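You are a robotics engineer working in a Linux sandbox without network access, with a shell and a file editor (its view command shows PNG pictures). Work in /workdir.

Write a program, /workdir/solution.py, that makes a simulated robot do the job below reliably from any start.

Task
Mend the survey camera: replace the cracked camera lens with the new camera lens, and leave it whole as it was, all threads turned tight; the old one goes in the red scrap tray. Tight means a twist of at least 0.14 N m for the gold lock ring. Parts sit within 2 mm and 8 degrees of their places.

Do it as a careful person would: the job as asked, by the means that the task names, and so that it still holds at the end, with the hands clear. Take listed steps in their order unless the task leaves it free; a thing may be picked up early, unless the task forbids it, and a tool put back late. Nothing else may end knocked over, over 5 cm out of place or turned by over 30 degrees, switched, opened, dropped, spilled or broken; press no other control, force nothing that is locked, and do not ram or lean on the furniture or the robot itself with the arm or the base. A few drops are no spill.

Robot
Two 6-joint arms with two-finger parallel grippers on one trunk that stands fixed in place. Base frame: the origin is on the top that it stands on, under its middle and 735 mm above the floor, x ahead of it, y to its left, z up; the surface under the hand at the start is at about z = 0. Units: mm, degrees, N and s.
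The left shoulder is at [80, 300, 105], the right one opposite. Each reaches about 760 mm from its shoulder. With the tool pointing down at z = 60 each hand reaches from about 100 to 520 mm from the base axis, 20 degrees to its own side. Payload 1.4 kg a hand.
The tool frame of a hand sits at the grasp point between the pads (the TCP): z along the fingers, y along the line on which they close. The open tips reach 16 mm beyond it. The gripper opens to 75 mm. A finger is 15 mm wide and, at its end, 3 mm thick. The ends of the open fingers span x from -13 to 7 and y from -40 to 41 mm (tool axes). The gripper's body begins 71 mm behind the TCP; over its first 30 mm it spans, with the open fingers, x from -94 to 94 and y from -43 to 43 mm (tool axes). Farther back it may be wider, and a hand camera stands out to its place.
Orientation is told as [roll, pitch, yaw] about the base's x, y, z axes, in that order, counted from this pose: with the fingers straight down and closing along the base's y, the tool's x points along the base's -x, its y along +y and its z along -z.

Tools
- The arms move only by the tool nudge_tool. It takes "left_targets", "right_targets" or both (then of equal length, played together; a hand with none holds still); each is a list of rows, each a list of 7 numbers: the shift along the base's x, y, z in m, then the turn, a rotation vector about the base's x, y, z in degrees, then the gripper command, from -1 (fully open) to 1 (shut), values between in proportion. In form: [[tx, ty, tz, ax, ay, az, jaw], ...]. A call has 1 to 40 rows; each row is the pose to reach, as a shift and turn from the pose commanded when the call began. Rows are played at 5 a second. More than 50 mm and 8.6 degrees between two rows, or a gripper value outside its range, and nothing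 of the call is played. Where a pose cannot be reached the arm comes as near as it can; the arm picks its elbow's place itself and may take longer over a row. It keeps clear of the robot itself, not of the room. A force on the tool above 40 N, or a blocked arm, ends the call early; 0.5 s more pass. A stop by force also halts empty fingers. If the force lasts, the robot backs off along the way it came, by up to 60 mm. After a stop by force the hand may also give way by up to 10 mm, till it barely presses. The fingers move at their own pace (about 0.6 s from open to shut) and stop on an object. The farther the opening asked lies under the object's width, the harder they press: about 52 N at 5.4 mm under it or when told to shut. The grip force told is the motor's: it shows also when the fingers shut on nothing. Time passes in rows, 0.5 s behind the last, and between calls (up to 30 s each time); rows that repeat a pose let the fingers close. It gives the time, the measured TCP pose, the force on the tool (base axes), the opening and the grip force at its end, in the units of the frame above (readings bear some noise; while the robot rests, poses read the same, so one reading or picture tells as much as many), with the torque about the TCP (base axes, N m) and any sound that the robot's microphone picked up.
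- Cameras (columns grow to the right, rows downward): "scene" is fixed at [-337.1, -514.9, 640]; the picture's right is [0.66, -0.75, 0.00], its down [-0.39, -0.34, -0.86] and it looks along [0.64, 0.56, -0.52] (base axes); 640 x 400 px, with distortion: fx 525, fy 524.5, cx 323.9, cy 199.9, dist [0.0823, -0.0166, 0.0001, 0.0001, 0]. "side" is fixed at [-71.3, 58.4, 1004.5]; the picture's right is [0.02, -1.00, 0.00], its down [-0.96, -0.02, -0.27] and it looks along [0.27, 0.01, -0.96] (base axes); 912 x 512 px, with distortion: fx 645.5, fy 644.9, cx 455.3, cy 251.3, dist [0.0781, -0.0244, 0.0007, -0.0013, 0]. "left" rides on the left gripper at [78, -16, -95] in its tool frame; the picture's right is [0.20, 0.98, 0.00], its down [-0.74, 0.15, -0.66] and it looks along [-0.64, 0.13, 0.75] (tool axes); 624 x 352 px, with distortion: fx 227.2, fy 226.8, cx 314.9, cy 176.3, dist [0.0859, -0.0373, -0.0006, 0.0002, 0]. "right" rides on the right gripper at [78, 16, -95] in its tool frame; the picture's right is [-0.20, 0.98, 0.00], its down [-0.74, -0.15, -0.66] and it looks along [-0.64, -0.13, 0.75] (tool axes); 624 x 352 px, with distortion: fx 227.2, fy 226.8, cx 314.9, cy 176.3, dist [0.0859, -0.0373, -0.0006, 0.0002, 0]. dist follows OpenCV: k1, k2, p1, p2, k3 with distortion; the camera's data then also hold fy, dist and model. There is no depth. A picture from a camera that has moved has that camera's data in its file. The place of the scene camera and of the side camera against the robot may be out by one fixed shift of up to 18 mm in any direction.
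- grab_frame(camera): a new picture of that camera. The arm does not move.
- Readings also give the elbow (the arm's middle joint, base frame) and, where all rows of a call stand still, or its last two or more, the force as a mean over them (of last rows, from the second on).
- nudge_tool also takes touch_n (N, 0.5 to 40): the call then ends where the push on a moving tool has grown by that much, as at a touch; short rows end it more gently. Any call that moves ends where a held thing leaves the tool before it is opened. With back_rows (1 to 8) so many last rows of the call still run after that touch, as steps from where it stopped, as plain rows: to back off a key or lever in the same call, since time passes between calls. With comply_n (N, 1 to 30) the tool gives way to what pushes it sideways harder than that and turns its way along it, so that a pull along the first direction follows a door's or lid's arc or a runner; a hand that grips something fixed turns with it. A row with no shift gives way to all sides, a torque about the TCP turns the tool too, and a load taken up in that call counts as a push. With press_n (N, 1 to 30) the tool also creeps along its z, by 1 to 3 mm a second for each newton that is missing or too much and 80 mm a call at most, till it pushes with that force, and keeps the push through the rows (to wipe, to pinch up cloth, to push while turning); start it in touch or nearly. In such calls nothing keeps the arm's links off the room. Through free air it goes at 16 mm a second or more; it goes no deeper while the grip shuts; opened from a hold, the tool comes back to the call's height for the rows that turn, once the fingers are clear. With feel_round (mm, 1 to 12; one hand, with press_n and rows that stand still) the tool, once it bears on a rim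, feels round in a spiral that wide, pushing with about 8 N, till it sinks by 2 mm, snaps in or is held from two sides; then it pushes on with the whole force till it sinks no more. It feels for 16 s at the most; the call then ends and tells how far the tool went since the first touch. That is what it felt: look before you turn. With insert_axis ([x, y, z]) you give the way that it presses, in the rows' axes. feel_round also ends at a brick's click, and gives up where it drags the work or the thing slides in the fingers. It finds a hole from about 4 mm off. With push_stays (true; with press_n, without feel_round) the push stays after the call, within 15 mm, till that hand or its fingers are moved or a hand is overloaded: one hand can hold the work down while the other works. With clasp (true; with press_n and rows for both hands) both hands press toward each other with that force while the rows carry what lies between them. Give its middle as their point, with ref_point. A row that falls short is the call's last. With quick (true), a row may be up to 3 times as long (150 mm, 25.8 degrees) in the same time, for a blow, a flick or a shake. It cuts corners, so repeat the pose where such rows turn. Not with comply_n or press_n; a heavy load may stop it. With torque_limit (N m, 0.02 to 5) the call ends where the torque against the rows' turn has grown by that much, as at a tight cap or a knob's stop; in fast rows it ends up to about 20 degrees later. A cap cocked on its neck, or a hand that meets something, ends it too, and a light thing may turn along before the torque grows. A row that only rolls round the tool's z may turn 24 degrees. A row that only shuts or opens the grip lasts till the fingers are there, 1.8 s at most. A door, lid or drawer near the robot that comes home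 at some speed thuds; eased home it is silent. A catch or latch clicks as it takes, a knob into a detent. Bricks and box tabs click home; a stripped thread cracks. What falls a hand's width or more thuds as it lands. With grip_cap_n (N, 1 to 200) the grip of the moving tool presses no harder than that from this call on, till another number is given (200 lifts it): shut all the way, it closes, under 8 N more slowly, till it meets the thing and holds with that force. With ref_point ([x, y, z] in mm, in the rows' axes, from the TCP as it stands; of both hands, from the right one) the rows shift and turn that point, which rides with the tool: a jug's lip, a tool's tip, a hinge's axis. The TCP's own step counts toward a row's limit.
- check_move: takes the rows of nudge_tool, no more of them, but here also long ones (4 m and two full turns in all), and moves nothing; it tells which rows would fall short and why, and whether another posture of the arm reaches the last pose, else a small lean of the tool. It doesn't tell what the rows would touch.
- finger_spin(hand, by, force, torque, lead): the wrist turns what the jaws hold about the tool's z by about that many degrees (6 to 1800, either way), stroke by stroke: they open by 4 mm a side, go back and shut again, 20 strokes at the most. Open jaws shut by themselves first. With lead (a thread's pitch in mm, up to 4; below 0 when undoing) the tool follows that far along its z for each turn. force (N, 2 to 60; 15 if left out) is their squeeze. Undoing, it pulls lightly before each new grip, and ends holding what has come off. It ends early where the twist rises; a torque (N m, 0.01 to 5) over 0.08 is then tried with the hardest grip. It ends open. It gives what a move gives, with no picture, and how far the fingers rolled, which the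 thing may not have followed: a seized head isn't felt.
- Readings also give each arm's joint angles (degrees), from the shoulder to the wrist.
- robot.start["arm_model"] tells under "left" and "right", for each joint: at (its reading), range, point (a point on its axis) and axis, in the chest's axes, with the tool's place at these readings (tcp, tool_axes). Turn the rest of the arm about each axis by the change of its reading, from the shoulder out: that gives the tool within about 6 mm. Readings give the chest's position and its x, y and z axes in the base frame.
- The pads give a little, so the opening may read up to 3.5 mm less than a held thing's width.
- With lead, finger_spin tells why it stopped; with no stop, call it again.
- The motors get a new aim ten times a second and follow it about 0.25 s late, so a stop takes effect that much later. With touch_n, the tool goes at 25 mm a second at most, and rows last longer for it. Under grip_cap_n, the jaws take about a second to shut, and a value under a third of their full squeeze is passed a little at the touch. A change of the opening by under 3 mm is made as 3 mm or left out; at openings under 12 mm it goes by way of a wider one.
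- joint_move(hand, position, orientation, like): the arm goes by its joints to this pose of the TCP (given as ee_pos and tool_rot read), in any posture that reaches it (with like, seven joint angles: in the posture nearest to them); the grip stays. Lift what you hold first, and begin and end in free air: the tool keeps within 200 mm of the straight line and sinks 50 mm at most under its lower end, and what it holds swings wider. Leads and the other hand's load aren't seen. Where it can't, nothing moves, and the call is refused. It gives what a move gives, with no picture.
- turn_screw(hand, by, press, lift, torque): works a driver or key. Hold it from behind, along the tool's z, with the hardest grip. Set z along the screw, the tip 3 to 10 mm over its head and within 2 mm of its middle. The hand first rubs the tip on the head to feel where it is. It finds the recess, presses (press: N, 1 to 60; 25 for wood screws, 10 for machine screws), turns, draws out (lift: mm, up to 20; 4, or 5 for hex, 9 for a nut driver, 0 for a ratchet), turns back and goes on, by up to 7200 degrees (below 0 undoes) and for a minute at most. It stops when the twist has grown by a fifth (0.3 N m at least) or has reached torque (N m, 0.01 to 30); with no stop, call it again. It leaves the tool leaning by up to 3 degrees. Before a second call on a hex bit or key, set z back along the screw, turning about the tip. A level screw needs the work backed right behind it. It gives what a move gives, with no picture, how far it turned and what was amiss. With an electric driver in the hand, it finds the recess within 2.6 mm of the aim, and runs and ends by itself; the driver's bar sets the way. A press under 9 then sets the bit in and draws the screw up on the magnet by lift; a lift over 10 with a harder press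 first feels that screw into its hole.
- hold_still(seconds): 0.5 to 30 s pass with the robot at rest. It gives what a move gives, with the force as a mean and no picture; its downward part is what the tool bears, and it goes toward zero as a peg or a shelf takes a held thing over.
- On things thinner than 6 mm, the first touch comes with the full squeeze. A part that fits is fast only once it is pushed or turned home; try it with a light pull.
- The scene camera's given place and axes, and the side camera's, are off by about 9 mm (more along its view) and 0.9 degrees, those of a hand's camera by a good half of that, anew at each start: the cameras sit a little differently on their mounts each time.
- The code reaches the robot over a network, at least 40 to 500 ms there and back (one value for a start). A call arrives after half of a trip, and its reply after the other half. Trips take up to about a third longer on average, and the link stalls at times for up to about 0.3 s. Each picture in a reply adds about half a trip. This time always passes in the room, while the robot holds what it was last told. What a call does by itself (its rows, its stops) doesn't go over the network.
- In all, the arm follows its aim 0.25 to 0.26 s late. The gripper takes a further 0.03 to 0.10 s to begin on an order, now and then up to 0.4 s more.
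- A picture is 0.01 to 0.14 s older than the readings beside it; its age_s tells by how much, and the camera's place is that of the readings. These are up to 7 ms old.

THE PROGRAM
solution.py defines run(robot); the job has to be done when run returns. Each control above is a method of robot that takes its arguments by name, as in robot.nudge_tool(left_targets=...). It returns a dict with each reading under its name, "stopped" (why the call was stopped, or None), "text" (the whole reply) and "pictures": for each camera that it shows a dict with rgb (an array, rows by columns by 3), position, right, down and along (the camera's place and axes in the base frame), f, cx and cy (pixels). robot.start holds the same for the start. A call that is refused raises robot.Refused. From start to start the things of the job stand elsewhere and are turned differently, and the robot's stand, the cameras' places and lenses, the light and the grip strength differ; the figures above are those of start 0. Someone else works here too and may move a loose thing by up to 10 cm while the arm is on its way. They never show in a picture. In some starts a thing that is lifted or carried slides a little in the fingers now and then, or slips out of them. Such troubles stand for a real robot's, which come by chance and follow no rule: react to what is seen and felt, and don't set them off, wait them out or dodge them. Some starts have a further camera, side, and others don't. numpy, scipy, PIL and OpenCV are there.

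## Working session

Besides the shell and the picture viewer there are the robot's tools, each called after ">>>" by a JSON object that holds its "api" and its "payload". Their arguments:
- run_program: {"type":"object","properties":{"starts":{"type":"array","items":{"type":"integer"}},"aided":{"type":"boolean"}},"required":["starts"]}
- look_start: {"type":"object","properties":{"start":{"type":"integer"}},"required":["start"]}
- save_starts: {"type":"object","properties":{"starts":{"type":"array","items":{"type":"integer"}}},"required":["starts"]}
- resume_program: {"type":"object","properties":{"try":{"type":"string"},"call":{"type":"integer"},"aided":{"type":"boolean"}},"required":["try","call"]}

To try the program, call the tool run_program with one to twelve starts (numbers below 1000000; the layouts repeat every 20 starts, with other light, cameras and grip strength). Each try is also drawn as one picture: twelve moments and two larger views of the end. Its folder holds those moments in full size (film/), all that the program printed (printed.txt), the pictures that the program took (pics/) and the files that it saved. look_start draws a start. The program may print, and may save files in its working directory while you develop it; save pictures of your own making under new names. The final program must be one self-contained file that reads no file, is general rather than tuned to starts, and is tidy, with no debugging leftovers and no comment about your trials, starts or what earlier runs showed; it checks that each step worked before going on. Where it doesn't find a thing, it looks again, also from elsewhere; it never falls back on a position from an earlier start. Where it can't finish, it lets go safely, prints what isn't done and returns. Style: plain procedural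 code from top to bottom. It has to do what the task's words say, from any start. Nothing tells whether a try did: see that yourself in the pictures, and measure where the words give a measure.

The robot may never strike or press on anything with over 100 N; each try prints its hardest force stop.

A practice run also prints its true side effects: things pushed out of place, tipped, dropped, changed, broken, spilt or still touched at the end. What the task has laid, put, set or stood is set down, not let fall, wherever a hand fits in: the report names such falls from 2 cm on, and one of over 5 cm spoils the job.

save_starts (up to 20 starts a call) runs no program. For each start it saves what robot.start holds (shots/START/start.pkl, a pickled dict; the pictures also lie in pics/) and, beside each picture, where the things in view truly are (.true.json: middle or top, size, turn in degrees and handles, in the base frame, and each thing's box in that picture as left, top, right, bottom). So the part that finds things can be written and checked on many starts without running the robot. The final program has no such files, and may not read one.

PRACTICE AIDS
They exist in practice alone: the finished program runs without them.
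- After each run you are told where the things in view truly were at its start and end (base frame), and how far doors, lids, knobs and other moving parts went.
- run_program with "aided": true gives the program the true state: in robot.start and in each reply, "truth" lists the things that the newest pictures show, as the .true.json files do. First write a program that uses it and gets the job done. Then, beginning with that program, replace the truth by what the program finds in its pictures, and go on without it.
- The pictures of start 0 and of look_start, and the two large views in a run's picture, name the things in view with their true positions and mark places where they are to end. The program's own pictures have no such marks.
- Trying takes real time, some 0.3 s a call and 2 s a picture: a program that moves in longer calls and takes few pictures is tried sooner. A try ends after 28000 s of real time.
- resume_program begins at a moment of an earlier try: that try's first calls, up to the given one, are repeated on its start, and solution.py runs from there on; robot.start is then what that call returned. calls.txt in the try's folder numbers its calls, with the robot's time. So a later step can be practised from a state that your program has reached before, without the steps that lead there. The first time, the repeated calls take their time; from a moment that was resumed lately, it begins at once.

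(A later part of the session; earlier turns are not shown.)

```bash
cd /workdir && cat src/50_room.py
```

```text
# ---------------------------------------------------------------- what stands where

CELL = 4.0
MAP_X, MAP_Y = np.arange(-100, 760, CELL), np.arange(-700, 700, CELL)
MAP, MAP_SHAPE = lattice(MAP_X, MAP_Y, [0]), (len(MAP_X), len(MAP_Y))

# Per kind of thing, the boxes that it fills: x from, x to, y from, y to, top.
BOXES = {"trunk": [(-100, 30, -35, 35, 400)],
         "foot": [(-45, 45, -45, 45, 140)],
         "leaflet": [(-100 + 12 * step, 100, -216, 216, 20 * step + 15) for step in range(14)],
         "vise": [(-60, 60, -100, 100, PLATE_TOP), (-33, 48, -39, 39, 60), (-30, 30, -58, 58, 45), (-22, 22, -122, -58, 46),
                  (-21, 21, -21, 21, COLLAR_TOP)],
         "tray": [(-65, 65, -50, 50, TRAY_FLOOR), (-66, -61, -50, 50, TRAY_TOP), (61, 66, -50, 50, TRAY_TOP),
                  (-65, 65, -51, -46, TRAY_TOP), (-65, 65, 46, 51, TRAY_TOP)],
         "ring": [(-25, 25, -25, 25, RING_TOP)],
         "flipped ring": [(-25, 25, -25, 25, RING_TOP)],
         "standing ring": [(-8, 8, -25, 25, 2 * RING_RADIUS)],
         "lens": [(-19, 19, -19, 19, LENS_TOP)],
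         "flipped lens": [(-19, 19, -19, 19, LENS_TOP)],
         "lying lens": [(-19, 26, -19, 19, 2 * FLANGE_RADIUS)]}


def sort_of(name):
    return name.split()[-1]


def kind_of(name):
    """A thing's sort, together with the way that it rests if it has fallen over."""
    return state["kinds"].get(name, sort_of(name))


def known_heights():
    heights = np.zeros(len(MAP), np.float32)
    for name, pose in state["things"].items():
        near = np.nonzero(np.abs(MAP - pose[:3, 3])[:, :2].max(axis=1) < 250)[0]
        x, y, _ = apply(inv(upright(pose[:3, 3], yaw_of(pose))), MAP[near]).T
        for x0, x1, y0, y1, top in BOXES[kind_of(name)]:
            inside = near[(x >= x0) & (x <= x1) & (y >= y0) & (y <= y1)]
            heights[inside] = np.maximum(heights[inside], pose[2, 3] + top)
    return heights.reshape(MAP_SHAPE)


def depth_in(mask):
    return CELL * cv2.distanceTransform(mask.astype(np.uint8), cv2.DIST_L2, 5)


def height_map():
    """How high things may stand: known ones by their boxes, all else that is no bare mat as a steep hill."""
    known = known_heights()
    return np.maximum(known, np.minimum(1.7 * depth_in(~state["mat"] & (known == 0)), 280))


def on_map(image, points):
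    return sample(image, (np.asarray(points)[..., 1::-1] - [MAP_Y[0], MAP_X[0]]) / CELL)


def patches(shot, colour, z):
    """Middle and sides of each patch of a colour, taken to lie at height z."""
    red, green, blue = cv2.split(cv2.GaussianBlur(shot["rgb"], (0, 0), 0.8))
    mask = {"blue": (blue > 1.3 * green) & (blue > 1.5 * red) & (blue > 40),
            "gold": (red > 1.5 * blue) & (green > 1.3 * blue) & (red < 1.6 * green) & (red > 50),
            "red": (red > 1.7 * green) & (red > 1.7 * blue) & (red > 50),
            "dark": np.maximum(red, green) < 0.3 * np.percentile(green, 80)}[colour]
    mask = cv2.morphologyEx((mask & (shot["hidden"] == 0)).astype(np.uint8), cv2.MORPH_CLOSE, np.ones((7, 7), np.uint8))
    found = []
    for contour in cv2.findContours(mask, cv2.RETR_EXTERNAL, cv2.CHAIN_APPROX_NONE)[0]:
        if cv2.contourArea(contour) > 12:
            middle, sides, _ = cv2.minAreaRect(np.float32(on_level(shot["pose"], rays(shot, contour[:, 0]), z)))
            if norm(middle - shot["pose"][:2, 3]) < 3 * shot["pose"][2, 3]:
                found.append((np.array(middle), np.sort(sides)))
    return found


def in_tray(pose):
    return "tray" in state["things"] and np.all(np.abs(apply(inv(state["things"]["tray"]), pose[:3, 3])[:2]) < (56, 41))


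def hand_points(gap):
    """Points on the lower side of the fingers, the gripper's body and the wrist, in the tool's frame."""
    edges = (((7, 3, 16), (7, 20, -42)), ((7, 0, 16), (7, 0, -42)), ((-6.5, 3, 16), (-80, 20, -70)), ((-6.5, 0, 16), (-80, 2, -70)))
    finger = joined([line(*edge, 12, 0) for edge in edges])[0] + [0, gap / 2, 0]
    return np.vstack([finger, finger * [1, -1, 1], lattice(span(94, 23.5), span(66, 22), [-71]), circle(75, -190, 12)[0]])


def reach_costs(hand, poses):
    """How near each tool pose lies to the ends of the arm's reach; infinite beyond them."""
    angles, room, _ = solve(hand, poses)
    cramped = np.maximum(190 - polar(hand, poses[:, :3, 3])[0], 0)
    costs = np.where(room > 5, np.maximum(16 - room, 0) + 0.03 * np.abs(angles[:, 5]) + 0.3 * cramped, np.inf)
    for other, pose in state["refused"]:
        twist = twists(poses, pose)
        there = (other == hand) & (norm(twist[:, :3], axis=1) < 15)
        costs[there] += np.where(norm(twist[there, 3:], axis=1) < 12, np.inf, 10)
    return costs


def crowding(poses, heights, gap):
    """How near the hand comes to things at each tool pose."""
    points = hand_points(gap) @ poses[:, :3, :3].transpose(0, 2, 1) + poses[:, None, :3, 3]
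    near = on_map(cv2.dilate(heights, np.ones((5, 5), np.uint8)), points) + 10 - points[..., 2]
    return 3 * np.maximum(near.max(axis=1), 0)


def confirmed(hand, pose):
    """Ask the robot whether a hand can go to a pose; a refused pose is not planned again."""
    if can_reach(hand, pose):
        return True
    state["refused"].append((hand, pose))
    return False


def view(place):
    """A picture of a place from above, or None if no hand gets there."""
    options, z = lattice(YAWS[::2], (0, 12, 24), (0, 50, 100)), min(on_map(known_heights(), place), COLLAR_TOP)
    poses = np.array([upright((*place[:2], 0), yaw) @ grip_pose((-back, 0, z), 0, lean, (TRAVEL_HEIGHT - z) / np.cos(np.radians(lean)))
                      for yaw, lean, back in options])
    costs = crowding(poses, height_map(), FULL_GAP)
    costs = np.where(costs < 15, costs + options @ (0, 0.2, 0.15), np.inf)
    for _ in range(4):
        totals = np.array([costs + reach_costs(hand, poses) + 5 * (hand != state["busy"]) for hand in HANDS])
        if state["held"]:
            totals[HANDS.index(state["held"]["hand"]) - 1] = np.inf
        hand, best = np.unravel_index(totals.argmin(), totals.shape)
        if totals.min() < 70 and confirmed(HANDS[hand], poses[best]):
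            travel(HANDS[hand], poses[best])
            return look(HANDS[hand])
    return None


# ---------------------------------------------------------------- finding things

# Per kind of thing: its colour, the height and width of that colour, its outline, and where the mat shows round it.
LOOKS = {"tray": ("red", 22, 120, tray_outline, 95), "vise": ("gold", 82, 52, ring_outline, 125),
         "lens": ("blue", 37, 25, free_lens_outline, 32), "ring": ("gold", 10, 52, free_ring_outline, 38),
         "lying lens": ("dark", 19, 40, resting("lying lens", fallen_lens_outline), 38),
         "flipped lens": ("dark", 22, 40, resting("flipped lens", fallen_lens_outline), 32),
         "standing ring": ("gold", 28, 42, resting("standing ring", fallen_ring_outline), 38),
         "flipped ring": ("gold", 10, 52, flipped_ring_outline, 38)}
# The kinds whose outline changes with their yaw, and the yaws to try.
POINTING = {"tray": range(0, 180, 5), "lying lens": YAWS, "standing ring": YAWS}
# Per sort of thing on the mount: its outline and the height at which it rests loose.
MOUNTED = {"lens": (lens_outline, LENS_SEAT), "ring": (ring_outline, RING_LOOSE)}


def floor_at(place):
    """The height of what a loose thing would rest on at a place: the mat, the tray's floor or the vise's plate."""
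    pose = frame((*place[:2], 0))
    if "vise" in state["things"] and np.all(np.abs(apply(inv(state["things"]["vise"]), pose[:3, 3])[:2]) < (60, 100)):
        return PLATE_TOP
    return TRAY_FLOOR if in_tray(pose) else 0.0


def in_sight(shot, pose, z, width):
    """Whether all of a thing lies in the picture, clear of the hand."""
    return sample(shot["hidden"], project(shot, apply(pose, circle(width / 2, z)[0])), 1).mean() < 0.1


def flat_kind(shot, pose):
    """Which way up a ring lies, from the height at which its narrow bore lets one see through."""
    low, high = (np.mean([sample(channel(shot, "gold"), project(shot, apply(pose, circle(radius, z)[0]))) for radius in (10, 12, 14)])
                 for z in (1, RING_TOP - 1))
    return "flipped ring" if high > low else "ring"


def sightings_as(kind, shot, fallen):
    """Poses at which a picture shows a kind of thing (of the vise: its ring), each with a measure of how well."""
    colour, z, width, outline, around = LOOKS[kind]
    shifts, solids = lattice(span(0.36 * width, width / 40), span(0.36 * width, width / 40), [0]), carried_solids()
    for middle, sides in patches(shot, colour, z):
        if sides[0] < 0.3 * width or sides[1] > 2 * width:
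            continue
        floor = floor_at(middle) if fallen else 0.0
        place = (*middle, RING_SEAT if kind == "vise" else floor)
        pose = best_shift(shot, [upright(place, yaw) for yaw in POINTING.get(kind, [0])], outline, shifts, solids)
        pose, share = fit(shot, pose, outline, (4, 4, 0, 0, 0, 5 * (kind in POINTING)), solids)
        if fallen and (not in_sight(shot, pose, z, width) or kind in ("ring", "flipped ring") and kind != flat_kind(shot, pose)):
            continue
        free = bare(shot, apply(pose, circle(around, 0)[0]) * [1, 1, 0]).mean()
        if share > 0.55 if floor else share > 0.6 and free > 0.2 and share + free / 2 > 0.85:
            yield share + free / 2 - beside(pose, shot["pose"]) / 1000, upright((*pose[:2, 3], floor), yaw_of(pose))


def sightings(name, shot):
    """Where a picture shows a thing: how well, at what pose and as what kind. A lost one may lie in any way."""
    sort, things = sort_of(name), state["things"]
    fallen = name in state["lost"] and sort in MOUNTED
    kinds = [kind for kind in LOOKS if sort_of(kind) == sort] if fallen else [sort]
    found = [(score, pose, kind) for kind in kinds for score, pose in sightings_as(kind, shot, fallen)]
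    if fallen:
        outline, seat = MOUNTED[sort]
        pose = best_shift(shot, raised(things["vise"], seat), outline, lattice(span(2, 1), span(2, 1), np.arange(6)))
        pose, share = fit(shot, pose, outline, (2, 2, 3, 0, 0, 0))
        if share > 0.55 and on_vise(pose) and in_sight(shot, pose, *LOOKS[sort][1:3]):
            found.append((share + 0.5, pose, sort))
    others = [pose for other, pose in things.items() if other != name and sort_of(other) == sort]
    return [(score, upright(pose[:3, 3], mark_yaw(shot, pose)[0]) if kind == "lens" else pose, kind)
            for score, pose, kind in found if all(beside(pose, other) > 25 for other in others)]


def note_best(name, found):
    if found:
        _, state["things"][name], state["kinds"][name] = max(found, key=lambda sighting: sighting[0])
    return bool(found)


def find(name):
    """Look for a thing: in the last picture, then from above one place after the other, from where it last was."""
    if name in state["things"]:
        return
    last = state["lost"].get(name, frame((300, 0, 0)))[:2, 3]
    places = np.vstack([last + lattice(span(110, 110), span(130, 130)), lattice((90, 240, 390, 540), span(480, 160))])
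    for place in places[np.argsort(norm(places - last, axis=1))]:
        shot = view(place)
        if shot and note_best(name, sightings(name, shot)):
            if norm(state["things"][name][:2, 3] - place) > 40 and (shot := view(state["things"][name][:2, 3])):
                note_best(name, sightings(name, shot))
            return
    raise Failed(f"the {name} was not found")


def forget(name):
    state["lost"][name] = state["things"].pop(name)


def find_leaflet():
    """The standing leaflet, from its footprint on the mat."""
    around, best = span(240, CELL), 0.3
    for yaw in span(45, 2.5):
        x, y, _ = apply(upright((0, 0, 0), -yaw), lattice(around, around, [0])).T
        inside = (np.abs(x) < 92) & (np.abs(y) < 210)
        edging = (x > -116) & (x < 0) & (np.abs(y) < 230) & ~inside
        kernel = (edging / edging.sum() - 6 * inside / inside.sum()).reshape(len(around), -1)
        scores = cv2.filter2D(np.float32(state["mat"]), -1, kernel, borderType=cv2.BORDER_CONSTANT)
        if scores.max() > best:
            best, state["things"]["leaflet"] = scores.max(), upright(MAP[scores.argmax()], yaw)


def survey():
    """Look over the table with both hands, and find all that the job needs."""
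    shots = []
    for hand in HANDS:
        foot = state[hand]["points"][0]
        inward = -np.sign(foot[1])
        for bearing, yaw in ((-8, 0), (28, 8), (58, 25)):
            travel(hand, upright((*foot[:2], TRAVEL_HEIGHT), inward * bearing) @ grip_pose((215, 0, 0), inward * yaw))
            shots.append(look(hand))
        if not len(state[hand]["seen at"]):
            raise Failed(f"the {hand} hand's camera could not be placed")
    find_leaflet()
    for name in ("vise", "tray", "new lens"):
        note_best(name, [found for shot in shots if shot["sure"] for found in sightings(name, shot)])
        find(name)


def on_vise(pose):
    return beside(pose, state["things"]["vise"]) < 8


def solids_of(name, pose):
    pose = pose @ RESTS[kind_of(name)]
    if name == "ring":
        return [apply(pose, drum(RING_RADIUS, 0, RING_TOP))]
    return [apply(pose, drum(SPIGOT_RADIUS, 0, LENS_TOP)), apply(pose, drum(FLANGE_RADIUS, FLANGE_FOOT, FLANGE_TOP))]


def held_pose():
    return tool_pose(state["held"]["hand"]) @ state["held"]["grip"]


def carried_solids():
    return solids_of(state["held"]["name"], held_pose()) if state["held"] else []


def refit(name, shot, reach=5.0, rise=0.0):
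    """Measure a thing anew near where it was; rise: how far its height may have changed."""
    pose, kind = state["things"][name], kind_of(name)
    mounted, turn = on_vise(pose), 10 * (kind in POINTING)
    outline = MOUNTED[kind][0] if mounted else LOOKS[kind][3]
    poses = [pose @ upright((0, 0, 0), yaw) for yaw in span(2 * turn, 10)]
    pose = best_shift(shot, poses, outline, lattice(span(reach, 1), span(reach, 1), span(rise, 1)), carried_solids())
    pose, share = fit(shot, pose, outline, (3, 3, rise, 0, 0, turn), carried_solids())
    if share < (0.3 if pose[2, 3] > 2 else 0.5):
        if not mounted:
            forget(name)
        raise Setback(f"the {name} is not where it was")
    state["things"][name] = pose
    return pose


def mark_yaw(shot, pose):
    """The bearing of the red mark on a lens's rim, and how clearly it stands out."""
    rims = np.array([circle(radius, LENS_TOP, 360)[0] for radius in (12.9, 13.4, 13.9)])
    red = sample(channel(shot, "red"), project(shot, apply(pose, rims))).mean(axis=0)
    red -= np.median(red)
    peak, around = red.argmax(), np.arange(-15, 16)
    weight = np.maximum(red[(peak + around) % 360] - 0.4 * red[peak], 0)
    return yaw_of(pose) + peak + around @ weight / max(weight.sum(), 1e-6), red[peak]


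def measure_vise():
    """From above: the axis of the camera's mount, and the way that its key slot points (the vise's -x)."""
    things = state["things"]
    find("vise")
    ring = raised(things["vise"], RING_SEAT)
    shot, share = view(ring[:3, 3]), 0.0
    if shot:
        ring = best_shift(shot, ring, ring_outline, lattice(span(8, 1), span(8, 1), [0]))
        ring, share = fit(shot, ring, ring_outline, (3, 3, 0, 0, 0, 0))
    if share < 0.55:
        forget("vise")
        raise Setback("the camera in its vise could not be measured")
    axis = ring[:3, 3] * (1, 1, 0)
    pose = best_shift(shot, [upright(axis, yaw) for yaw in range(-90, 90, 2)], vise_outline, lattice(span(2, 2), span(2, 2), [0]))
    yaw = yaw_of(fit(shot, pose, vise_outline, (2, 2, 0, 0, 0, 3))[0])
    if abs(wrap(mark_yaw(shot, upright(axis + (0, 0, LENS_SEAT)))[0] - yaw)) < 90:
        yaw += 180
    things["vise"] = upright(axis, yaw)
    things["ring"], things["old lens"] = upright(axis + (0, 0, RING_SEAT)), upright(axis + (0, 0, LENS_SEAT), yaw + 180)


def free_spots(count):
    """Places with bare mat all round, well within an arm's reach and near the vise."""
    places = lattice(np.arange(100, 480, 20), span(480, 20), [0])
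    room = on_map(depth_in(state["mat"] & (known_heights() == 0)), places)
    reach = np.array([polar(hand, places)[0] for hand in HANDS])
    scores = 2 * np.minimum(room, 90) - 0.3 * norm(places - state["things"]["vise"][:3, 3], axis=1) - np.abs(reach - 270).min(axis=0)
    scores[room < 45] = -np.inf
    spots = []
    if not np.isfinite(scores.max()):
        raise Failed("there is no free spot on the mat")
    while len(spots) < count and np.isfinite(scores.max()):
        spots.append(places[scores.argmax()])
        scores[norm(places - spots[-1], axis=1) < 90] = -np.inf
    return spots
```

```bash
cd /workdir && cat src/60_job.py
```

```text
# ---------------------------------------------------------------- carrying things

# Per kind of thing: the fingertips' height over its foot, where its axis crosses the tool's z, its width, the opening
# round it, the squeeze, and how far it has to rise straight to be clear of the mount.
GRIPS = {"ring": {"tips": 2.5, "depth": 10.5, "width": 2 * RING_RADIUS, "gap": 68.0, "squeeze": 35.0, "lift": 34.0},
         "lens": {"tips": 22.5, "depth": 7.5, "width": 2 * LENS_RADIUS, "gap": 50.0, "squeeze": 45.0, "lift": 22.0}}
GRIPS["flipped ring"], GRIPS["standing ring"] = GRIPS["ring"], {**GRIPS["ring"], "tips": 16.0}
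GRIPS["lying lens"] = {**GRIPS["lens"], "tips": 8.0, "width": 2 * FLANGE_RADIUS, "gap": 58.0}
GRIPS["flipped lens"] = {**GRIPS["lying lens"], "tips": 12.0}


def hold_pose(name, place, yaw, lean):
    """The tool's pose when it holds a thing that stands at this place."""
    grip = GRIPS[kind_of(name)]
    height = grip["tips"] + 16 - grip["depth"] + 6 * abs(np.sin(np.radians(lean)))
    return grip_pose(place + np.array([0, 0, height]), yaw, lean, grip["depth"])


def pose_costs(name, place, poses, heights, lift):
    """Per hand and tool pose: how awkward it is to hold a thing at a place and to lift it from there."""
    own = (norm(MAP[:, :2] - place[:2], axis=1) < 31).reshape(MAP_SHAPE)
    heights = np.where(own, np.minimum(heights, max(place[2] - 12, 0)), heights).astype(np.float32)
    costs = crowding(poses, heights, GRIPS[kind_of(name)]["gap"])
    return np.array([costs + np.maximum(reach_costs(hand, poses), reach_costs(hand, raised(poses, lift))) for hand in HANDS])


def grip_costs(name, place, heights, lift):
    """The same per hand, lean and yaw."""
    poses = np.array([hold_pose(name, place, yaw, lean) for lean in LEANS for yaw in YAWS])
    return pose_costs(name, place, poses, heights, lift).reshape(len(HANDS), len(LEANS), -1) + 0.3 * LEANS[:, None]


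def leg_costs(start, end):
    """Per turn of the thing, hand, lean and yaw at the start: the cost of carrying it from one place to another."""
    return np.array([start + np.roll(end, -turn, axis=2) for turn in range(len(YAWS))])


def askew(name, pose, yaws):
    """How far a thing that has to be gripped square is turned against these yaws of the hand."""
    return wrap(2 * (yaw_of(pose) - yaws)) / 2 * (kind_of(name) in POINTING)


def plan_carry(name, places, yaws):
    """The easiest way to one of the places at one of the yaws, if need be by way of a spot on the mat.

    Gives the grip (hand, lean and yaw), the thing's next pose, and whether that is at one of the places.
    """
    held, heights, lift = state["held"], height_map(), GRIPS[kind_of(name)]["lift"]
    pose = held["from"] if held else state["things"][name]
    square = np.where(np.abs(askew(name, pose, YAWS)) <= 5, 0, np.inf)
    start = grip_costs(name, pose[:3, 3], heights, lift) + square
    if held:
        hand, lean, yaw = held["choice"]
        start[:] = np.inf
        start[HANDS.index(hand), LEANS == lean, YAWS == yaw] = 0
    misses = np.array([min(wrap(yaw_of(pose) + turn - np.array(yaws)), key=abs) for turn in YAWS])
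    wanted = np.where(np.abs(misses) <= 5, 0, np.inf)
    ends = [grip_costs(name, place, heights, lift) for place in places]
    options = [leg_costs(start, end) + wanted[:, None, None, None] for end in ends]
    spots = free_spots(12) if np.min(options) > 110 else []
    for spot in spots:
        middle = grip_costs(name, spot, heights, lift)
        onward = np.min([leg_costs(middle, end).min(axis=(1, 2)) for end in ends], axis=0)
        rest = np.array([np.min(onward + np.roll(wanted, -turn)[:, None] + np.roll(square, turn)) for turn in range(len(YAWS))])
        options.append(leg_costs(start, middle) + 30 + rest[:, None, None, None])
    if not np.isfinite(np.min(options)):
        raise Failed(f"no hand can bring the {name} to its place")
    goal, turn, hand, lean, yaw = np.unravel_index(np.argmin(options), np.shape(options))
    last = goal < len(places)
    target = upright([*places, *spots][goal], yaw_of(pose) + YAWS[turn] - last * misses[turn])
    return (HANDS[hand], LEANS[lean], YAWS[yaw]), target, last


def gripping(hand, name):
    return abs(reading(hand, "finger_gap") - GRIPS[kind_of(name)]["width"]) < 4


def close_on(hand, name):
    set_gap(hand, 0.0, grip_cap_n=GRIPS[kind_of(name)]["squeeze"])
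    if not gripping(hand, name):
        set_gap(hand, 0.0)
    if not gripping(hand, name):
        raise Setback(f"the fingers missed the {name}")


def slide(hand, goal, step, force):
    """Go straight up or down to the goal in short steps, mending the way at each; False where something resists."""
    pushes, way = [reading(hand, "ft_force")[2]], np.sign(goal[2, 3] - tool_pose(hand)[2, 3])
    for _ in range(30):
        left = way * (goal[2, 3] - tool_pose(hand)[2, 3])
        if left < 1.0:
            return True
        move(hand, [raised(goal, -way * max(left - step, 0))])
        if way * (np.median(pushes) - reading(hand, "ft_force")[2]) > force:
            return False
        pushes.append(reading(hand, "ft_force")[2])
    return False


def take(name, choice):
    """Go down over a thing, looking on the way, grip it and lift it clear."""
    hand, lean, yaw = choice
    grip, things = GRIPS[kind_of(name)], state["things"]
    mounted, marks = on_vise(things[name]), []

    def measured(reach):
        shot = look(hand)
        pose = refit(name, shot, reach, 3 if mounted else 0)
        if kind_of(name) == "lens":
            marks.append(mark_yaw(shot, pose))
        return hold_pose(name, pose[:3, 3], yaw + askew(name, pose, yaw), lean)

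    state[hand]["gap"] = grip["gap"]
    travel(hand, hold_pose(name, things[name][:3, 3], yaw, lean))
    goal = measured(4 if mounted else 12)
    if marks and abs(wrap(marks[0][0] - yaw_of(things[name]))) > 15:
        things[name] = upright(things[name][:3, 3], marks[0][0])
        raise Setback(f"the {name} is turned another way")
    if not mounted:
        move(hand, [raised(goal, 35)])
        goal = measured(5)
    settle(hand, raised(goal, grip["lift"]))
    move(hand, [goal], step=10)
    settle(hand, measured(3))
    pose = things[name]
    if marks:
        bearings, clearness = np.transpose(marks[-2:])
        pose = upright(pose[:3, 3], np.angle(np.sum(clearness ** 2 * np.exp(1j * np.radians(bearings))), deg=True))
    elif lean == TIP_LEAN:
        pose = upright(pose[:3, 3], yaw_of(tool_pose(hand)))
    in_hand = inv(tool_pose(hand)) @ pose
    in_hand[1, 3] = 0
    close_on(hand, name)
    del things[name]
    state["held"] = {"name": name, "hand": hand, "choice": choice, "from": pose, "grip": in_hand, "tries": 0}
    look(hand)
    if not slide(hand, raised(tool_pose(hand), grip["lift"]), 6 if mounted else 12, 16):
        slide(hand, pose @ inv(in_hand), 3, 6)
        release()
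        raise (Stuck if mounted and name == "ring" else Setback)(f"the {name} does not come free")
    check_grip(look(hand))


def check_grip(shot):
    """See that the thing is still in the fingers, and measure it anew if it has slid there."""
    held = state["held"]
    if not gripping(held["hand"], held["name"]):
        raise Setback(f"the {held['name']} slipped from the fingers")
    tool, outline = shot["pose"] @ inv(state[held["hand"]]["mount"]), LOOKS[kind_of(held["name"])][3]
    spin = upright((0, 0, 0), wrap(2 * (yaw_of(tool) - yaw_of(tool @ held["grip"]))) / 2)
    guess, pivot = tool @ held["grip"] @ spin, apply(inv(held["grip"] @ spin), (0, 0, 8))
    guesses = [guess, best_shift(shot, guess, outline, lattice(span(7, 1), [0], np.arange(-6, 19)) @ tool[:3, :3].T)]
    fits = [fit(shot, pose, outline, (2, 0.5, 2, 0, 1.5, 0), pivot=pivot, reaches=(3, 2, 1.5)) for pose in guesses]
    pose, share = max(fits, key=lambda found: found[1])
    if share > 0.45:
        held["grip"] = inv(tool) @ pose @ inv(spin)
    return pose @ inv(spin), share


def release():
    held = state["held"]
    state["things"][held["name"]] = upright(held_pose()[:3, 3], yaw_of(held_pose()))
    state["held"] = None
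    set_gap(held["hand"], GRIPS[kind_of(held["name"])]["gap"], rise=2.0)


def draw_back(hand, height):
    move(hand, [raised(tool_pose(hand), height)], step=10)


def aim(target, shot):
    """Check the place where the held thing is to go; gives its pose, mended by what the picture shows."""
    things = state["things"]
    if on_vise(target):
        if state["held"]["name"] == "ring":
            return target
        pose, share = fit(shot, things["vise"], collar_outline, (2, 2, 0, 0, 0, 0), carried_solids(), reaches=(3, 1.5))
        if share > 0.5:
            things["vise"] = pose
        return upright((*things["vise"][:2, 3], target[2, 3]), yaw_of(target))
    points = apply(target, lattice(span(24, 4), span(24, 4), [0]) * (1 if in_tray(target) else 1.5))
    shown = sample(covered(shot, carried_solids(), 6), project(shot, points), 1) == 0
    if in_tray(target):
        before, red = things["tray"], sample(channel(shot, "red"), project(shot, points)) > 15
        if np.sum(shown & ~red) > 0.15 * shown.sum() + 2:
            forget("tray")
            raise Setback("the tray is not where it was")
        if held_pose()[2, 3] > 70 and note_best("tray", sightings("tray", shot)) and beside(things["tray"], before) > 6:
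            raise Setback("the tray stands elsewhere")
    elif np.sum(shown & ~bare(shot, points)) > 0.15 * shown.sum() + 2:
        state["mat"] &= (norm(MAP - target[:3, 3], axis=1) > 30).reshape(MAP_SHAPE)
        raise Setback("the spot is not free")
    return target


def lower(target, mouth):
    """Lower the held thing until it rests; gives how far above the target that is. It enters something at mouth."""
    hand = state["held"]["hand"]
    goal = target @ inv(state["held"]["grip"])
    if slide(hand, raised(goal, max(mouth - 4, 3)), 2.5, 9) and slide(hand, raised(goal, 3), 5, 9):
        slide(hand, raised(goal, -6), 2.5, 5)
    return held_pose()[2, 3] - target[2, 3]


def twist_home(target):
    """Turn the lens to and fro while it rests on its key, until the key drops into the slot."""
    for turn in (4, -4, 8, -8, 13, -13):
        pose = target @ frame(turn=(0, 0, turn))
        hand = state["held"]["hand"]
        move(hand, [raised(pose, held_pose()[2, 3] - target[2, 3] + 1) @ inv(state["held"]["grip"])], turn_step=3)
        if lower(pose, 0) < 1.3:
            return True
    return False


def put(target):
    """Bring the held thing over its place, lower it until it rests there, and let go."""
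    held = state["held"]
    name, hand, lift = held["name"], held["hand"], GRIPS[kind_of(held["name"])]["lift"]
    mounted = on_vise(target)
    mouth = (COLLAR_TOP - LENS_SEAT if name != "ring" else LENS_SEAT + LENS_TOP - RING_LOOSE) if mounted else 0
    travel(hand, target @ inv(held["grip"]))
    shot = look(hand)
    check_grip(shot)
    target = aim(target, shot)
    if not mounted:
        move(hand, [raised(target, 35) @ inv(held["grip"])])
        shot = look(hand)
        check_grip(shot)
        target = aim(target, shot)
    move(hand, [raised(target, mouth + 8) @ inv(held["grip"])], step=10)
    settle(hand, raised(target, mouth + 7) @ inv(held["grip"]))
    if mounted:
        shot = look(hand)
        check_grip(shot)
        target = aim(target, shot)
    height = lower(target, mouth)
    if mounted and name != "ring" and 1.3 < height < 6 and twist_home(target):
        height = 0
    if height > (1.3 if mounted and name != "ring" else 2.5):
        held["tries"] += 1
        raise Setback(f"the {name} does not go down to its place")
    release()
    state["things"][name] = target
    draw_back(hand, lift)
    refit(name, look(hand), 4, 3 if mounted else 0)


def recover():
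    """After a setback: get the hand up and clear, and note what it has lost."""
    held, hand = state["held"], state["busy"]
    if held and not gripping(hand, held["name"]):
        state["lost"][held["name"]], state["held"] = held_pose(), None
    if not state["held"]:
        set_gap(hand, np.clip(max(state[hand]["gap"], reading(hand, "finger_gap") + 19), 50, FULL_GAP))
    if tool_pose(hand)[2, 3] < TRAVEL_HEIGHT - 20:
        slide(hand, raised(tool_pose(hand), 20), 7, 20)


def checked_plan(name, places, yaws=YAWS):
    """A plan for carrying a thing whose two ends the robot says that it can reach."""
    held = state["held"]
    pose = held["from"] if held else state["things"][name]
    for _ in range(30):
        (hand, lean, yaw), target, last = plan = plan_carry(name, places, yaws)
        ends = [hold_pose(name, end[:3, 3], yaw + yaw_of(end) - yaw_of(pose), lean) for end in (target, pose)]
        if all(confirmed(hand, end) for end in ends[:1 if held else 2]):
            return plan
    raise Failed(f"no hand can bring the {name} to its place")


# ---------------------------------------------------------------- standing up what has fallen over
# The hand grips the thing leaning far one way and sets it down leaning far the other way.

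TIP_LEAN = -42
# Per kind of fallen thing: what it becomes when it is tipped once, and by what angle.
TIPS = {"flipped lens": ("lying lens", 82), "lying lens": ("lens", 86),
        "flipped ring": ("standing ring", 86), "standing ring": ("ring", 76)}


def tipped(name, pose, share=1.0):
    """A fallen thing's pose when it is tipped by a share of its angle and just touches the floor."""
    over = pose @ frame(turn=(0, -share * TIPS[kind_of(name)][1], 0))
    before, after = np.vstack(solids_of(name, pose)), np.vstack(solids_of(name, over))
    return shifted(over, (*(before.mean(axis=0) - after.mean(axis=0))[:2], pose[2, 3] - after[:, 2].min()))


def tipping_poses(name, place):
    """Per yaw, the tool's poses at the start and at the end of tipping."""
    grip = hold_pose(name, np.zeros(3), 0, TIP_LEAN)
    places = np.array([upright(place, yaw) for yaw in YAWS])
    return places @ grip, places @ tipped(name, np.eye(4)) @ grip


def tipping_costs(name, place, heights):
    """Per hand and yaw: how awkward tipping is at a place, apart from the nearness of the mat itself."""
    return sum(pose_costs(name, place, poses, heights, 30) - crowding(poses, 0 * heights, FULL_GAP) for poses in tipping_poses(name, place))


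def tipping_grip(name):
    """The grip with which a fallen thing can be tipped where it lies, or None."""
    if kind_of(name) not in TIPS:
        return None
    pose = state["things"][name]
    ahead = (np.abs(wrap(YAWS - yaw_of(pose))) <= 5) | (kind_of(name) not in POINTING)
    for _ in range(4):
        costs = np.where(ahead, tipping_costs(name, pose[:3, 3], height_map()), np.inf)
        hand, yaw = np.unravel_index(costs.argmin(), costs.shape)
        if costs.min() < 30 and all(confirmed(HANDS[hand], poses[yaw]) for poses in tipping_poses(name, pose[:3, 3])):
            return HANDS[hand], TIP_LEAN, YAWS[yaw]
    return None


def tipping_spot(name):
    """The free spot that leaves most room for tipping, and the yaws at which a thing may lie there."""
    heights, spots = height_map(), free_spots(16)
    easy = np.array([tipping_costs(name, spot, heights).min(axis=0) < 20 for spot in spots])
    easy &= np.roll(easy, 1, axis=1) & np.roll(easy, -1, axis=1)
    if not easy.any():
        raise Failed(f"there is no room to stand the {name} up")
    best = easy.sum(axis=1).argmax()
    return [spots[best]], YAWS[easy[best]]


def put_tipped():
    """Swing the held thing over, set it down and let it settle."""
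    held = state["held"]
    name, hand, start = held["name"], held["hand"], held["from"]
    for share in (0.25, 0.5, 0.75, 1.0):
        move(hand, [raised(tipped(name, start, share), 25) @ inv(held["grip"])], turn_step=5)
        if share < 1:
            check_grip(look(hand))
    target = tipped(name, start)
    settle(hand, raised(target, 12) @ inv(held["grip"]))
    if lower(target, 0) > 6:
        held["tries"] += 1
        raise Setback(f"the {name} does not go down to the mat")
    release()
    state["things"][name], state["kinds"][name] = start, TIPS[kind_of(name)][0]
    draw_back(hand, 45)
    if kind_of(name) not in TIPS:
        forget(name)


# ---------------------------------------------------------------- bringing things to their places

def next_leg(name, places, yaws):
    """The plan for a thing's next move: to where it can be stood up, to where it can be gripped anew, or to its place."""
    if kind_of(name) in TIPS:
        return *checked_plan(name, *tipping_spot(name))[:2], False
    if state["held"] and state["held"]["tries"] >= 3:
        return *checked_plan(name, free_spots(6))[:2], False
    return checked_plan(name, places(), yaws)


def bring(name, places, yaws=YAWS):
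    """Carry a thing to one of the places that places() gives, and start over where a step does not work."""
    for _ in range(36):
        try:
            if not state["held"]:
                find(name)
                if name == "old lens" and in_tray(state["things"][name]):
                    return
                take(name, tipping_grip(name) or next_leg(name, places, yaws)[0])
            elif state["held"]["choice"][1] == TIP_LEAN:
                put_tipped()
            else:
                _, target, last = next_leg(name, places, yaws)
                put(target)
                if last:
                    return
        except Setback:
            recover()
    raise Failed(f"the {name} could not be brought to its place")


def persist(step, *arguments):
    """Do a step, and start it over where it does not work."""
    for _ in range(4):
        try:
            return step(*arguments)
        except Setback as setback:
            reason = str(setback)
            recover()
    raise Failed(reason)


def tray_places():
    find("tray")
    return list(apply(state["things"]["tray"], lattice((0, -22, 22), (0, -9, 9), [TRAY_FLOOR])))


def vise_place(z):
    return [state["things"]["vise"][:3, 3] + (0, 0, z)]


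# ---------------------------------------------------------------- turning the ring

def plan_strokes():
    """The hand, its lean and the two yaws between which it turns the ring most easily."""
    place = state["things"]["ring"][:3, 3]
    for _ in range(6):
        costs = grip_costs("ring", place, height_map(), 8)
        options = np.array([np.max([np.roll(costs, -k, axis=2) for k in range(steps + 1)], axis=0) + 240 / steps
                            for steps in range(3, 13)])
        steps, hand, lean, first = np.unravel_index(options.argmin(), options.shape)
        ends = YAWS[first], YAWS[first] + 10 * (steps + 3)
        if np.isfinite(options.min()) and all(confirmed(HANDS[hand], hold_pose("ring", place, yaw, LEANS[lean])) for yaw in ends):
            return HANDS[hand], LEANS[lean], ends
    raise Failed("no hand can turn the ring")


def swing(hand, angle, rise=0.0, **options):
    """Turn the hand about the ring's axis; gives how far it turned, and whether it got to the end."""
    start, axis = tool_pose(hand), state["things"]["ring"][:3, 3]
    count = int(abs(angle) / 5.5) + 1
    poses = [raised(turned(start, (0, 0, angle * k / count), axis), rise * min(3 * k / count, 1)) for k in range(1, count + 1)]
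    whole = move(hand, poses, **options)
    return abs(wrap(yaw_of(tool_pose(hand)) - yaw_of(start))), whole


def twist_on(hand):
    """The torque against a clockwise turn."""
    return -reading(hand, "ft_torque") @ read_pose(hand)[:3, 2]


def go_round_ring(hand, lean, yaw):
    """Come down with open fingers round the ring."""
    things = state["things"]
    state[hand]["gap"] = GRIPS["ring"]["gap"]
    travel(hand, hold_pose("ring", things["ring"][:3, 3], yaw, lean))
    goal = hold_pose("ring", refit("ring", look(hand), 4, 3)[:3, 3], yaw, lean)
    move(hand, [raised(goal, 18), goal], step=10)
    look(hand)


def grip_ring(hand, lean, yaw, measure):
    swing(hand, wrap(yaw - yaw_of(tool_pose(hand))))
    if measure:
        refit("ring", look(hand), 3, 2)
    settle(hand, hold_pose("ring", state["things"]["ring"][:3, 3], yaw, lean))
    close_on(hand, "ring")


def note_turn(angle):
    """Count how far the ring is undone; it rises by a millimetre a turn until it is loose."""
    state["thread"] += angle
    state["things"]["ring"][2, 3] = np.clip(state["things"]["ring"][2, 3] + angle / 360, RING_SEAT, RING_LOOSE)


def unscrew(angle):
    """Turn the ring back until it is undone by this angle."""
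    hand, lean, (first, last) = plan_strokes()
    go_round_ring(hand, lean, (first + last) / 2)
    for stroke in range(int(np.ceil((angle - state["thread"]) / (last - first)))):
        grip_ring(hand, lean, first, stroke % 3 == 0)
        note_turn(swing(hand, last - first, (last - first) / 360)[0])
        set_gap(hand, GRIPS["ring"]["gap"])
        if stroke == 0:
            look(hand)
    swing(hand, (first - last) / 2)
    draw_back(hand, 18)


def screw_down():
    """Turn the ring until it is tight; False if it never gets tight, or does so before it is down."""
    hand, lean, (last, first) = plan_strokes()
    go_round_ring(hand, lean, (first + last) / 2)
    running, high = [0.08], 0
    for stroke in range(int((state["thread"] + THREAD_ANGLE) / (first - last)) + 1):
        grip_ring(hand, lean, first, stroke % 3 == 0)
        angle, whole = swing(hand, last - first, -2.5, torque_limit=0.17)
        if whole:
            running.append(twist_on(hand))
        high = 0
        while not whole and high < 2 and wrap(yaw_of(tool_pose(hand)) - last) > -3 and angle < first - last + 60:
            angle += max(swing(hand, -1.5)[0], 0.5)
            high = high + 1 if twist_on(hand) > np.median(running) + TIGHT else 0
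        note_turn(-angle)
        set_gap(hand, GRIPS["ring"]["gap"], rise=2.0)
        if high == 2:
            break
        if stroke == 0:
            look(hand)
    swing(hand, wrap((first + last) / 2 - yaw_of(tool_pose(hand))))
    height = refit("ring", look(hand), 3, 3)[2, 3]
    draw_back(hand, 18)
    return high == 2 and state["thread"] < 300 and height < RING_LOOSE - 0.8


# ---------------------------------------------------------------- the job

def take_ring_off():
    for spare in (110, 470, 830):
        persist(unscrew, THREAD_ANGLE + spare)
        try:
            return bring("ring", lambda: free_spots(6))
        except Stuck:
            draw_back(state["busy"], 20)
    raise Failed("the ring does not come off")


def put_ring_on():
    bring("ring", lambda: vise_place(RING_LOOSE))
    state["thread"] = THREAD_ANGLE
    return persist(screw_down)


def scrap_old_lens():
    bring("old lens", tray_places)


def fit_new_lens():
    bring("new lens", lambda: vise_place(LENS_SEAT), [yaw_of(state["things"]["vise"]) + 180])


def job(robot):
    begin(robot)
    persist(survey)
    persist(measure_vise)
    take_ring_off()
    scrap_old_lens()
    fit_new_lens()
    if not put_ring_on():
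        state["thread"] = min(state["thread"], 0)
        take_ring_off()
        fit_new_lens()
        if not put_ring_on():
            raise Failed("the ring does not get tight")
    park(state["busy"])
```

```bash
cd /workdir && cat src/dev.py src/drop.py src/exp.py ed.py && cat t20.py && ls && ls tries | tail -20
```

```text
# ---- dev
import pickle, time, traceback, functools
np.set_printoptions(suppress=True,precision=2,linewidth=220)
LOG=[]; SHOTS=[]; TEXT=[]; DEPTH=[0]
class Proxy:
    def __init__(s,r): s.r=r; s.start=r.start; s.Refused=r.Refused; s.n=0; s.truth=r.start.get('truth')
    def __getattr__(s,name):
        def f(**k):
            r=getattr(s.r,name)(**k); s.n+=1
            if r.get('truth'): s.truth=r['truth']
            LOG.append(dict(n=s.n,name=name,args=k,reply={a:b for a,b in r.items() if a not in('pictures',)}))
            if name!='grab_frame':
                odd=[l for l in r['text'].split('\n') if not l.startswith(('left_','right_','chest','clock','every row','left joints allow','right joints allow','truth'))]
                if odd: say('!!',name,' | '.join(odd)[:300])
            return r
        return f
def fmt(a):
    if isinstance(a,np.ndarray) and a.shape==(4,4):
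        if a[2,2]<0: a=a@DOWN
        return '<%s y%.1f t%.1f>'%(a[:3,3].round(1),yaw_of(a),tilt_of(a))
    if isinstance(a,dict) and 'rgb' in a: return 'shot'
    if isinstance(a,np.ndarray) and a.size>9: return 'array%d'%a.size
    if isinstance(a,(tuple,list)): return '('+', '.join(fmt(x) for x in a[:5])+')'
    if isinstance(a,(float,np.floating)): return '%.2f'%a
    if callable(a): return getattr(a,'__name__','f')
    return str(a)
def say(*a): TEXT.append('%4d '%state['robot'].n+'  '*DEPTH[0]+' '.join(fmt(x) for x in a))
def truth(name):
    for o in state['robot'].truth or []:
        if o['name'].startswith(name): return o
def tstr():
    return ' '.join('%s%s y%s t%s'%(n,[int(v) for v in o['centre']],int(o['yaw']),o['tilt']) for n in('gold','crack','new') for o in [truth(n)] if o)
def traced(name,enter):
    f=globals()[name]
    @functools.wraps(f)
    def g(*a,**k):
        if enter: say(name,*a); DEPTH[0]+=1
        try: r=f(*a,**k)
        except Exception as e:
            if not getattr(e,'told',0): say('EXC',name,repr(e)); e.told=1
            raise
        finally:
            if enter: DEPTH[0]-=1
        if not enter: say(name,*a,'->',r)
        elif r is not None: say(' ->',r)
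        return r
    globals()[name]=g
for n in 'survey find measure_vise unscrew bring take put put_tipped screw_down recover twist_home view park lower'.split(): traced(n,True)
for n in 'refit mark_yaw plan_carry plan_strokes tipping_grip tipping_spot note_best swing slide aim twist_on'.split(): traced(n,False)
_look=look
def look(hand):
    before=tool_pose(hand); s=_look(hand); h=state['held']
    say('look',len(SHOTS),hand,'sure' if s['sure'] else 'UNSURE',tool_pose(hand),'jump',apart(before,tool_pose(hand)),'F',reading(hand,'ft_force'),'gap',reading(hand,'finger_gap'),tstr())
    SHOTS.append(dict(n=state['robot'].n,hand=hand,jpg=cv2.imencode('.png',s['rgb'].astype(np.uint8))[1],**{k:s[k] for k in('pose','focal','centre','dist','sure')},hidden=np.packbits(s['hidden']),mount=state[hand]['mount'],gap=reading(hand,'finger_gap'),read=read_pose(hand),tool=tool_pose(hand),q=state['reply'][hand+'_joint angles'],truth=state['robot'].truth,things={k:v.copy() for k,v in state['things'].items()},kinds=dict(state['kinds']),held=dict(h) if h else None))
    return s
_fit=fit
def fit(shot,guess,outline,*a,**k):
    r=_fit(shot,guess,outline,*a,**k); state['share']=r[1]; return r
_refit=refit
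def refit(*a,**k):
    try: return _refit(*a,**k)
    finally: TEXT[-1]+=' share %.2f'%state['share']
_cg=check_grip
def check_grip(shot):
    before=held_pose(); r=_cg(shot)
    if r is not None: d=inv(tool_pose(state['held']['hand'])); say('grip change',np.r_[apply(d@r[0],(0,0,10))-apply(d@before,(0,0,10)),twists(d@r[0],d@before)[0,3:]].round(1),r[1])
    return r
_move=move
def move(hand,poses,*a,**k):
    try: return _move(hand,poses,*a,**k)
    finally:
        LOG[-1]['miss']=twists(tool_pose(hand),poses[-1])[0]
        if VERBOSE: say('  .move',len(poses),poses[-1],'miss',LOG[-1]['miss'].round(1),'F',reading(hand,'ft_force'),'gap',reading(hand,'finger_gap'))
VERBOSE=True
def dump():
    pickle.dump(SHOTS,open('shots.pkl','wb')); pickle.dump(LOG,open('calls.pkl','wb')); open('log.txt','w').write('\n'.join(TEXT)+'\n')
    pickle.dump({k:v for k,v in state.items() if k not in('robot','reply','shot')},open('state.pkl','wb'))
def devrun(robot,f):
    LOG.clear(); SHOTS.clear(); TEXT.clear(); DEPTH[0]=0; t=time.time(); c=time.process_time()
    try: f(Proxy(robot))
    except Failed as e: print('FAILED',e)
    except Exception: print(traceback.format_exc()[-500:])
    finally:
        dump(); print('cpu %.0f'%(time.process_time()-c),'thread %.0f'%state['thread'],'setbacks',[l.split('EXC')[1].split('(',1)[1][1:38] for l in TEXT if 'EXC' in l][:6])
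RNG=np.random.default_rng(0); ARMED=[None]
_put=put
def put(target):
    held=state['held']
    if ARMED[0] is None or kind_of(held['name']) in TIPS: return _put(target)
    mode=ARMED[0]; ARMED[0]=None; hand=held['hand']
    poses=route(hand,aloft(hand,target@inv(held['grip']))[0])
    k=int(RNG.integers(1,len(poses)+1)) if mode!='mount' else 1
    if mode=='mount': poses=[raised(tool_pose(hand),RNG.uniform(0,10))]
    move(hand,poses[:k])
    t=tool_pose(hand); tilt={'mount':3,'side':35}.get(mode,RNG.uniform(0,25)); a=RNG.uniform(0,6.28)
    for a in a+np.arange(8)*.8:
        p=turned(t,(tilt*np.cos(a),tilt*np.sin(a),0),t[:3,3])
        if solve(hand,[p])[1][0]>3: move(hand,[p]); break
    at=held_pose(); state[hand]['gap']=FULL_GAP
    move(hand,[shifted(tool_pose(hand),(*RNG.uniform(-15,15,2)*(mode!='mount'),0))],step=5,rest=8)
    look(hand); o=truth({'ring':'gold','old lens':'crack','new lens':'new'}[held['name']])
    say('DROP',at,tstr()); state['dropped']=at
    raise Setback('dropped')
_find=find
def find(name):
    new=name not in state['things']
    try: _find(name)
    finally:
        if new and name in('ring','old lens','new lens'):
            o=truth({'ring':'gold','old lens':'crack','new lens':'new'}[name]); p=state['things'].get(name)
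            print(' ',name,'true',o and ([int(v) for v in o['centre']],o['tilt']),'seen',None if p is None else (kind_of(name),o and int(norm(p[:2,3]-o['centre'][:2])),int(p[2,3])))
def drops(robot):
    global RNG
    begin(robot); RNG=np.random.default_rng(int(robot.start['left_ee_pos'][2]*1000+robot.start['pictures']['left']['f']*1000))
    persist(survey); persist(measure_vise)
    for what,mode in PLAN:
        print(what,mode)
        if what=='ring' and state['thread']==0: persist(unscrew,THREAD_ANGLE+110)
        ARMED[0]=mode
        far=lambda: [s for s in free_spots(8) if norm(s[:2]-state['things'].get(what,state['held'] and state['held']['from'])[:2,3])>100][:3]
        bring(what,far if what!='old lens' else tray_places)
def run(robot): devrun(robot,drops)
PLAN=[('new lens','side'),('new lens','any'),('ring','any'),('ring','side'),('ring','any'),('new lens','any')]
def run(robot): devrun(robot,job)
def edit(p,pairs):
    s=open(p).read()
    for a,b in pairs:
        if isinstance(a,tuple):
            i=s.index(a[0]); j=s.index(a[1],i) if a[1] else len(s); s=s[:i]+b+s[j:]
        else:
            assert s.count(a)==1,(p,a,s.count(a)); s=s.replace(a,b)
    open(p,'w').write(s)
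from ov import *
ims=[]
for r in ('020_start15','019_start22'):
    state.update(pickle.load(open('runs/%s/state.pkl'%r,'rb'))); state['held']=None
    name='new lens'; state['kinds']={name:'lying lens'}; h=height_map()
    im=cv2.resize(cv2.applyColorMap(np.clip(np.sqrt(h)*16,0,255).astype(np.uint8)[::-1,::-1],cv2.COLORMAP_JET),None,fx=2,fy=2)
    for s in free_spots(16):
        c=tipping_costs(name,s,h).min(axis=0); cv2.putText(im,'%d'%(c<20).sum(),(int((700-s[1])/2),int((760-s[0])/2)),0,.5,(255,255,255),1)
    ims.append(im)
mont(ims,'v/a.png',2)
an.py
ed.py
edg.py
exlib.py
fingba.py
fixba.py
geo.py
gp.py
grid.py
kin.py
lay.py
mk.sh
mont.py
ms003.pkl
old
ov.py
par.py
pics
runs
shots
solution.py
src
start0
t1.py
t10.py
t11.py
t12.py
t13.py
t14.py
t15.py
t16.py
t17.py
t18.py
t19.py
t2.py
t20.py
t21.py
t22.py
t3.py
t4.py
t5.py
t6.py
t7.py
t8.py
t9.py
vls: cannot access 'tries': No such file or directory
```

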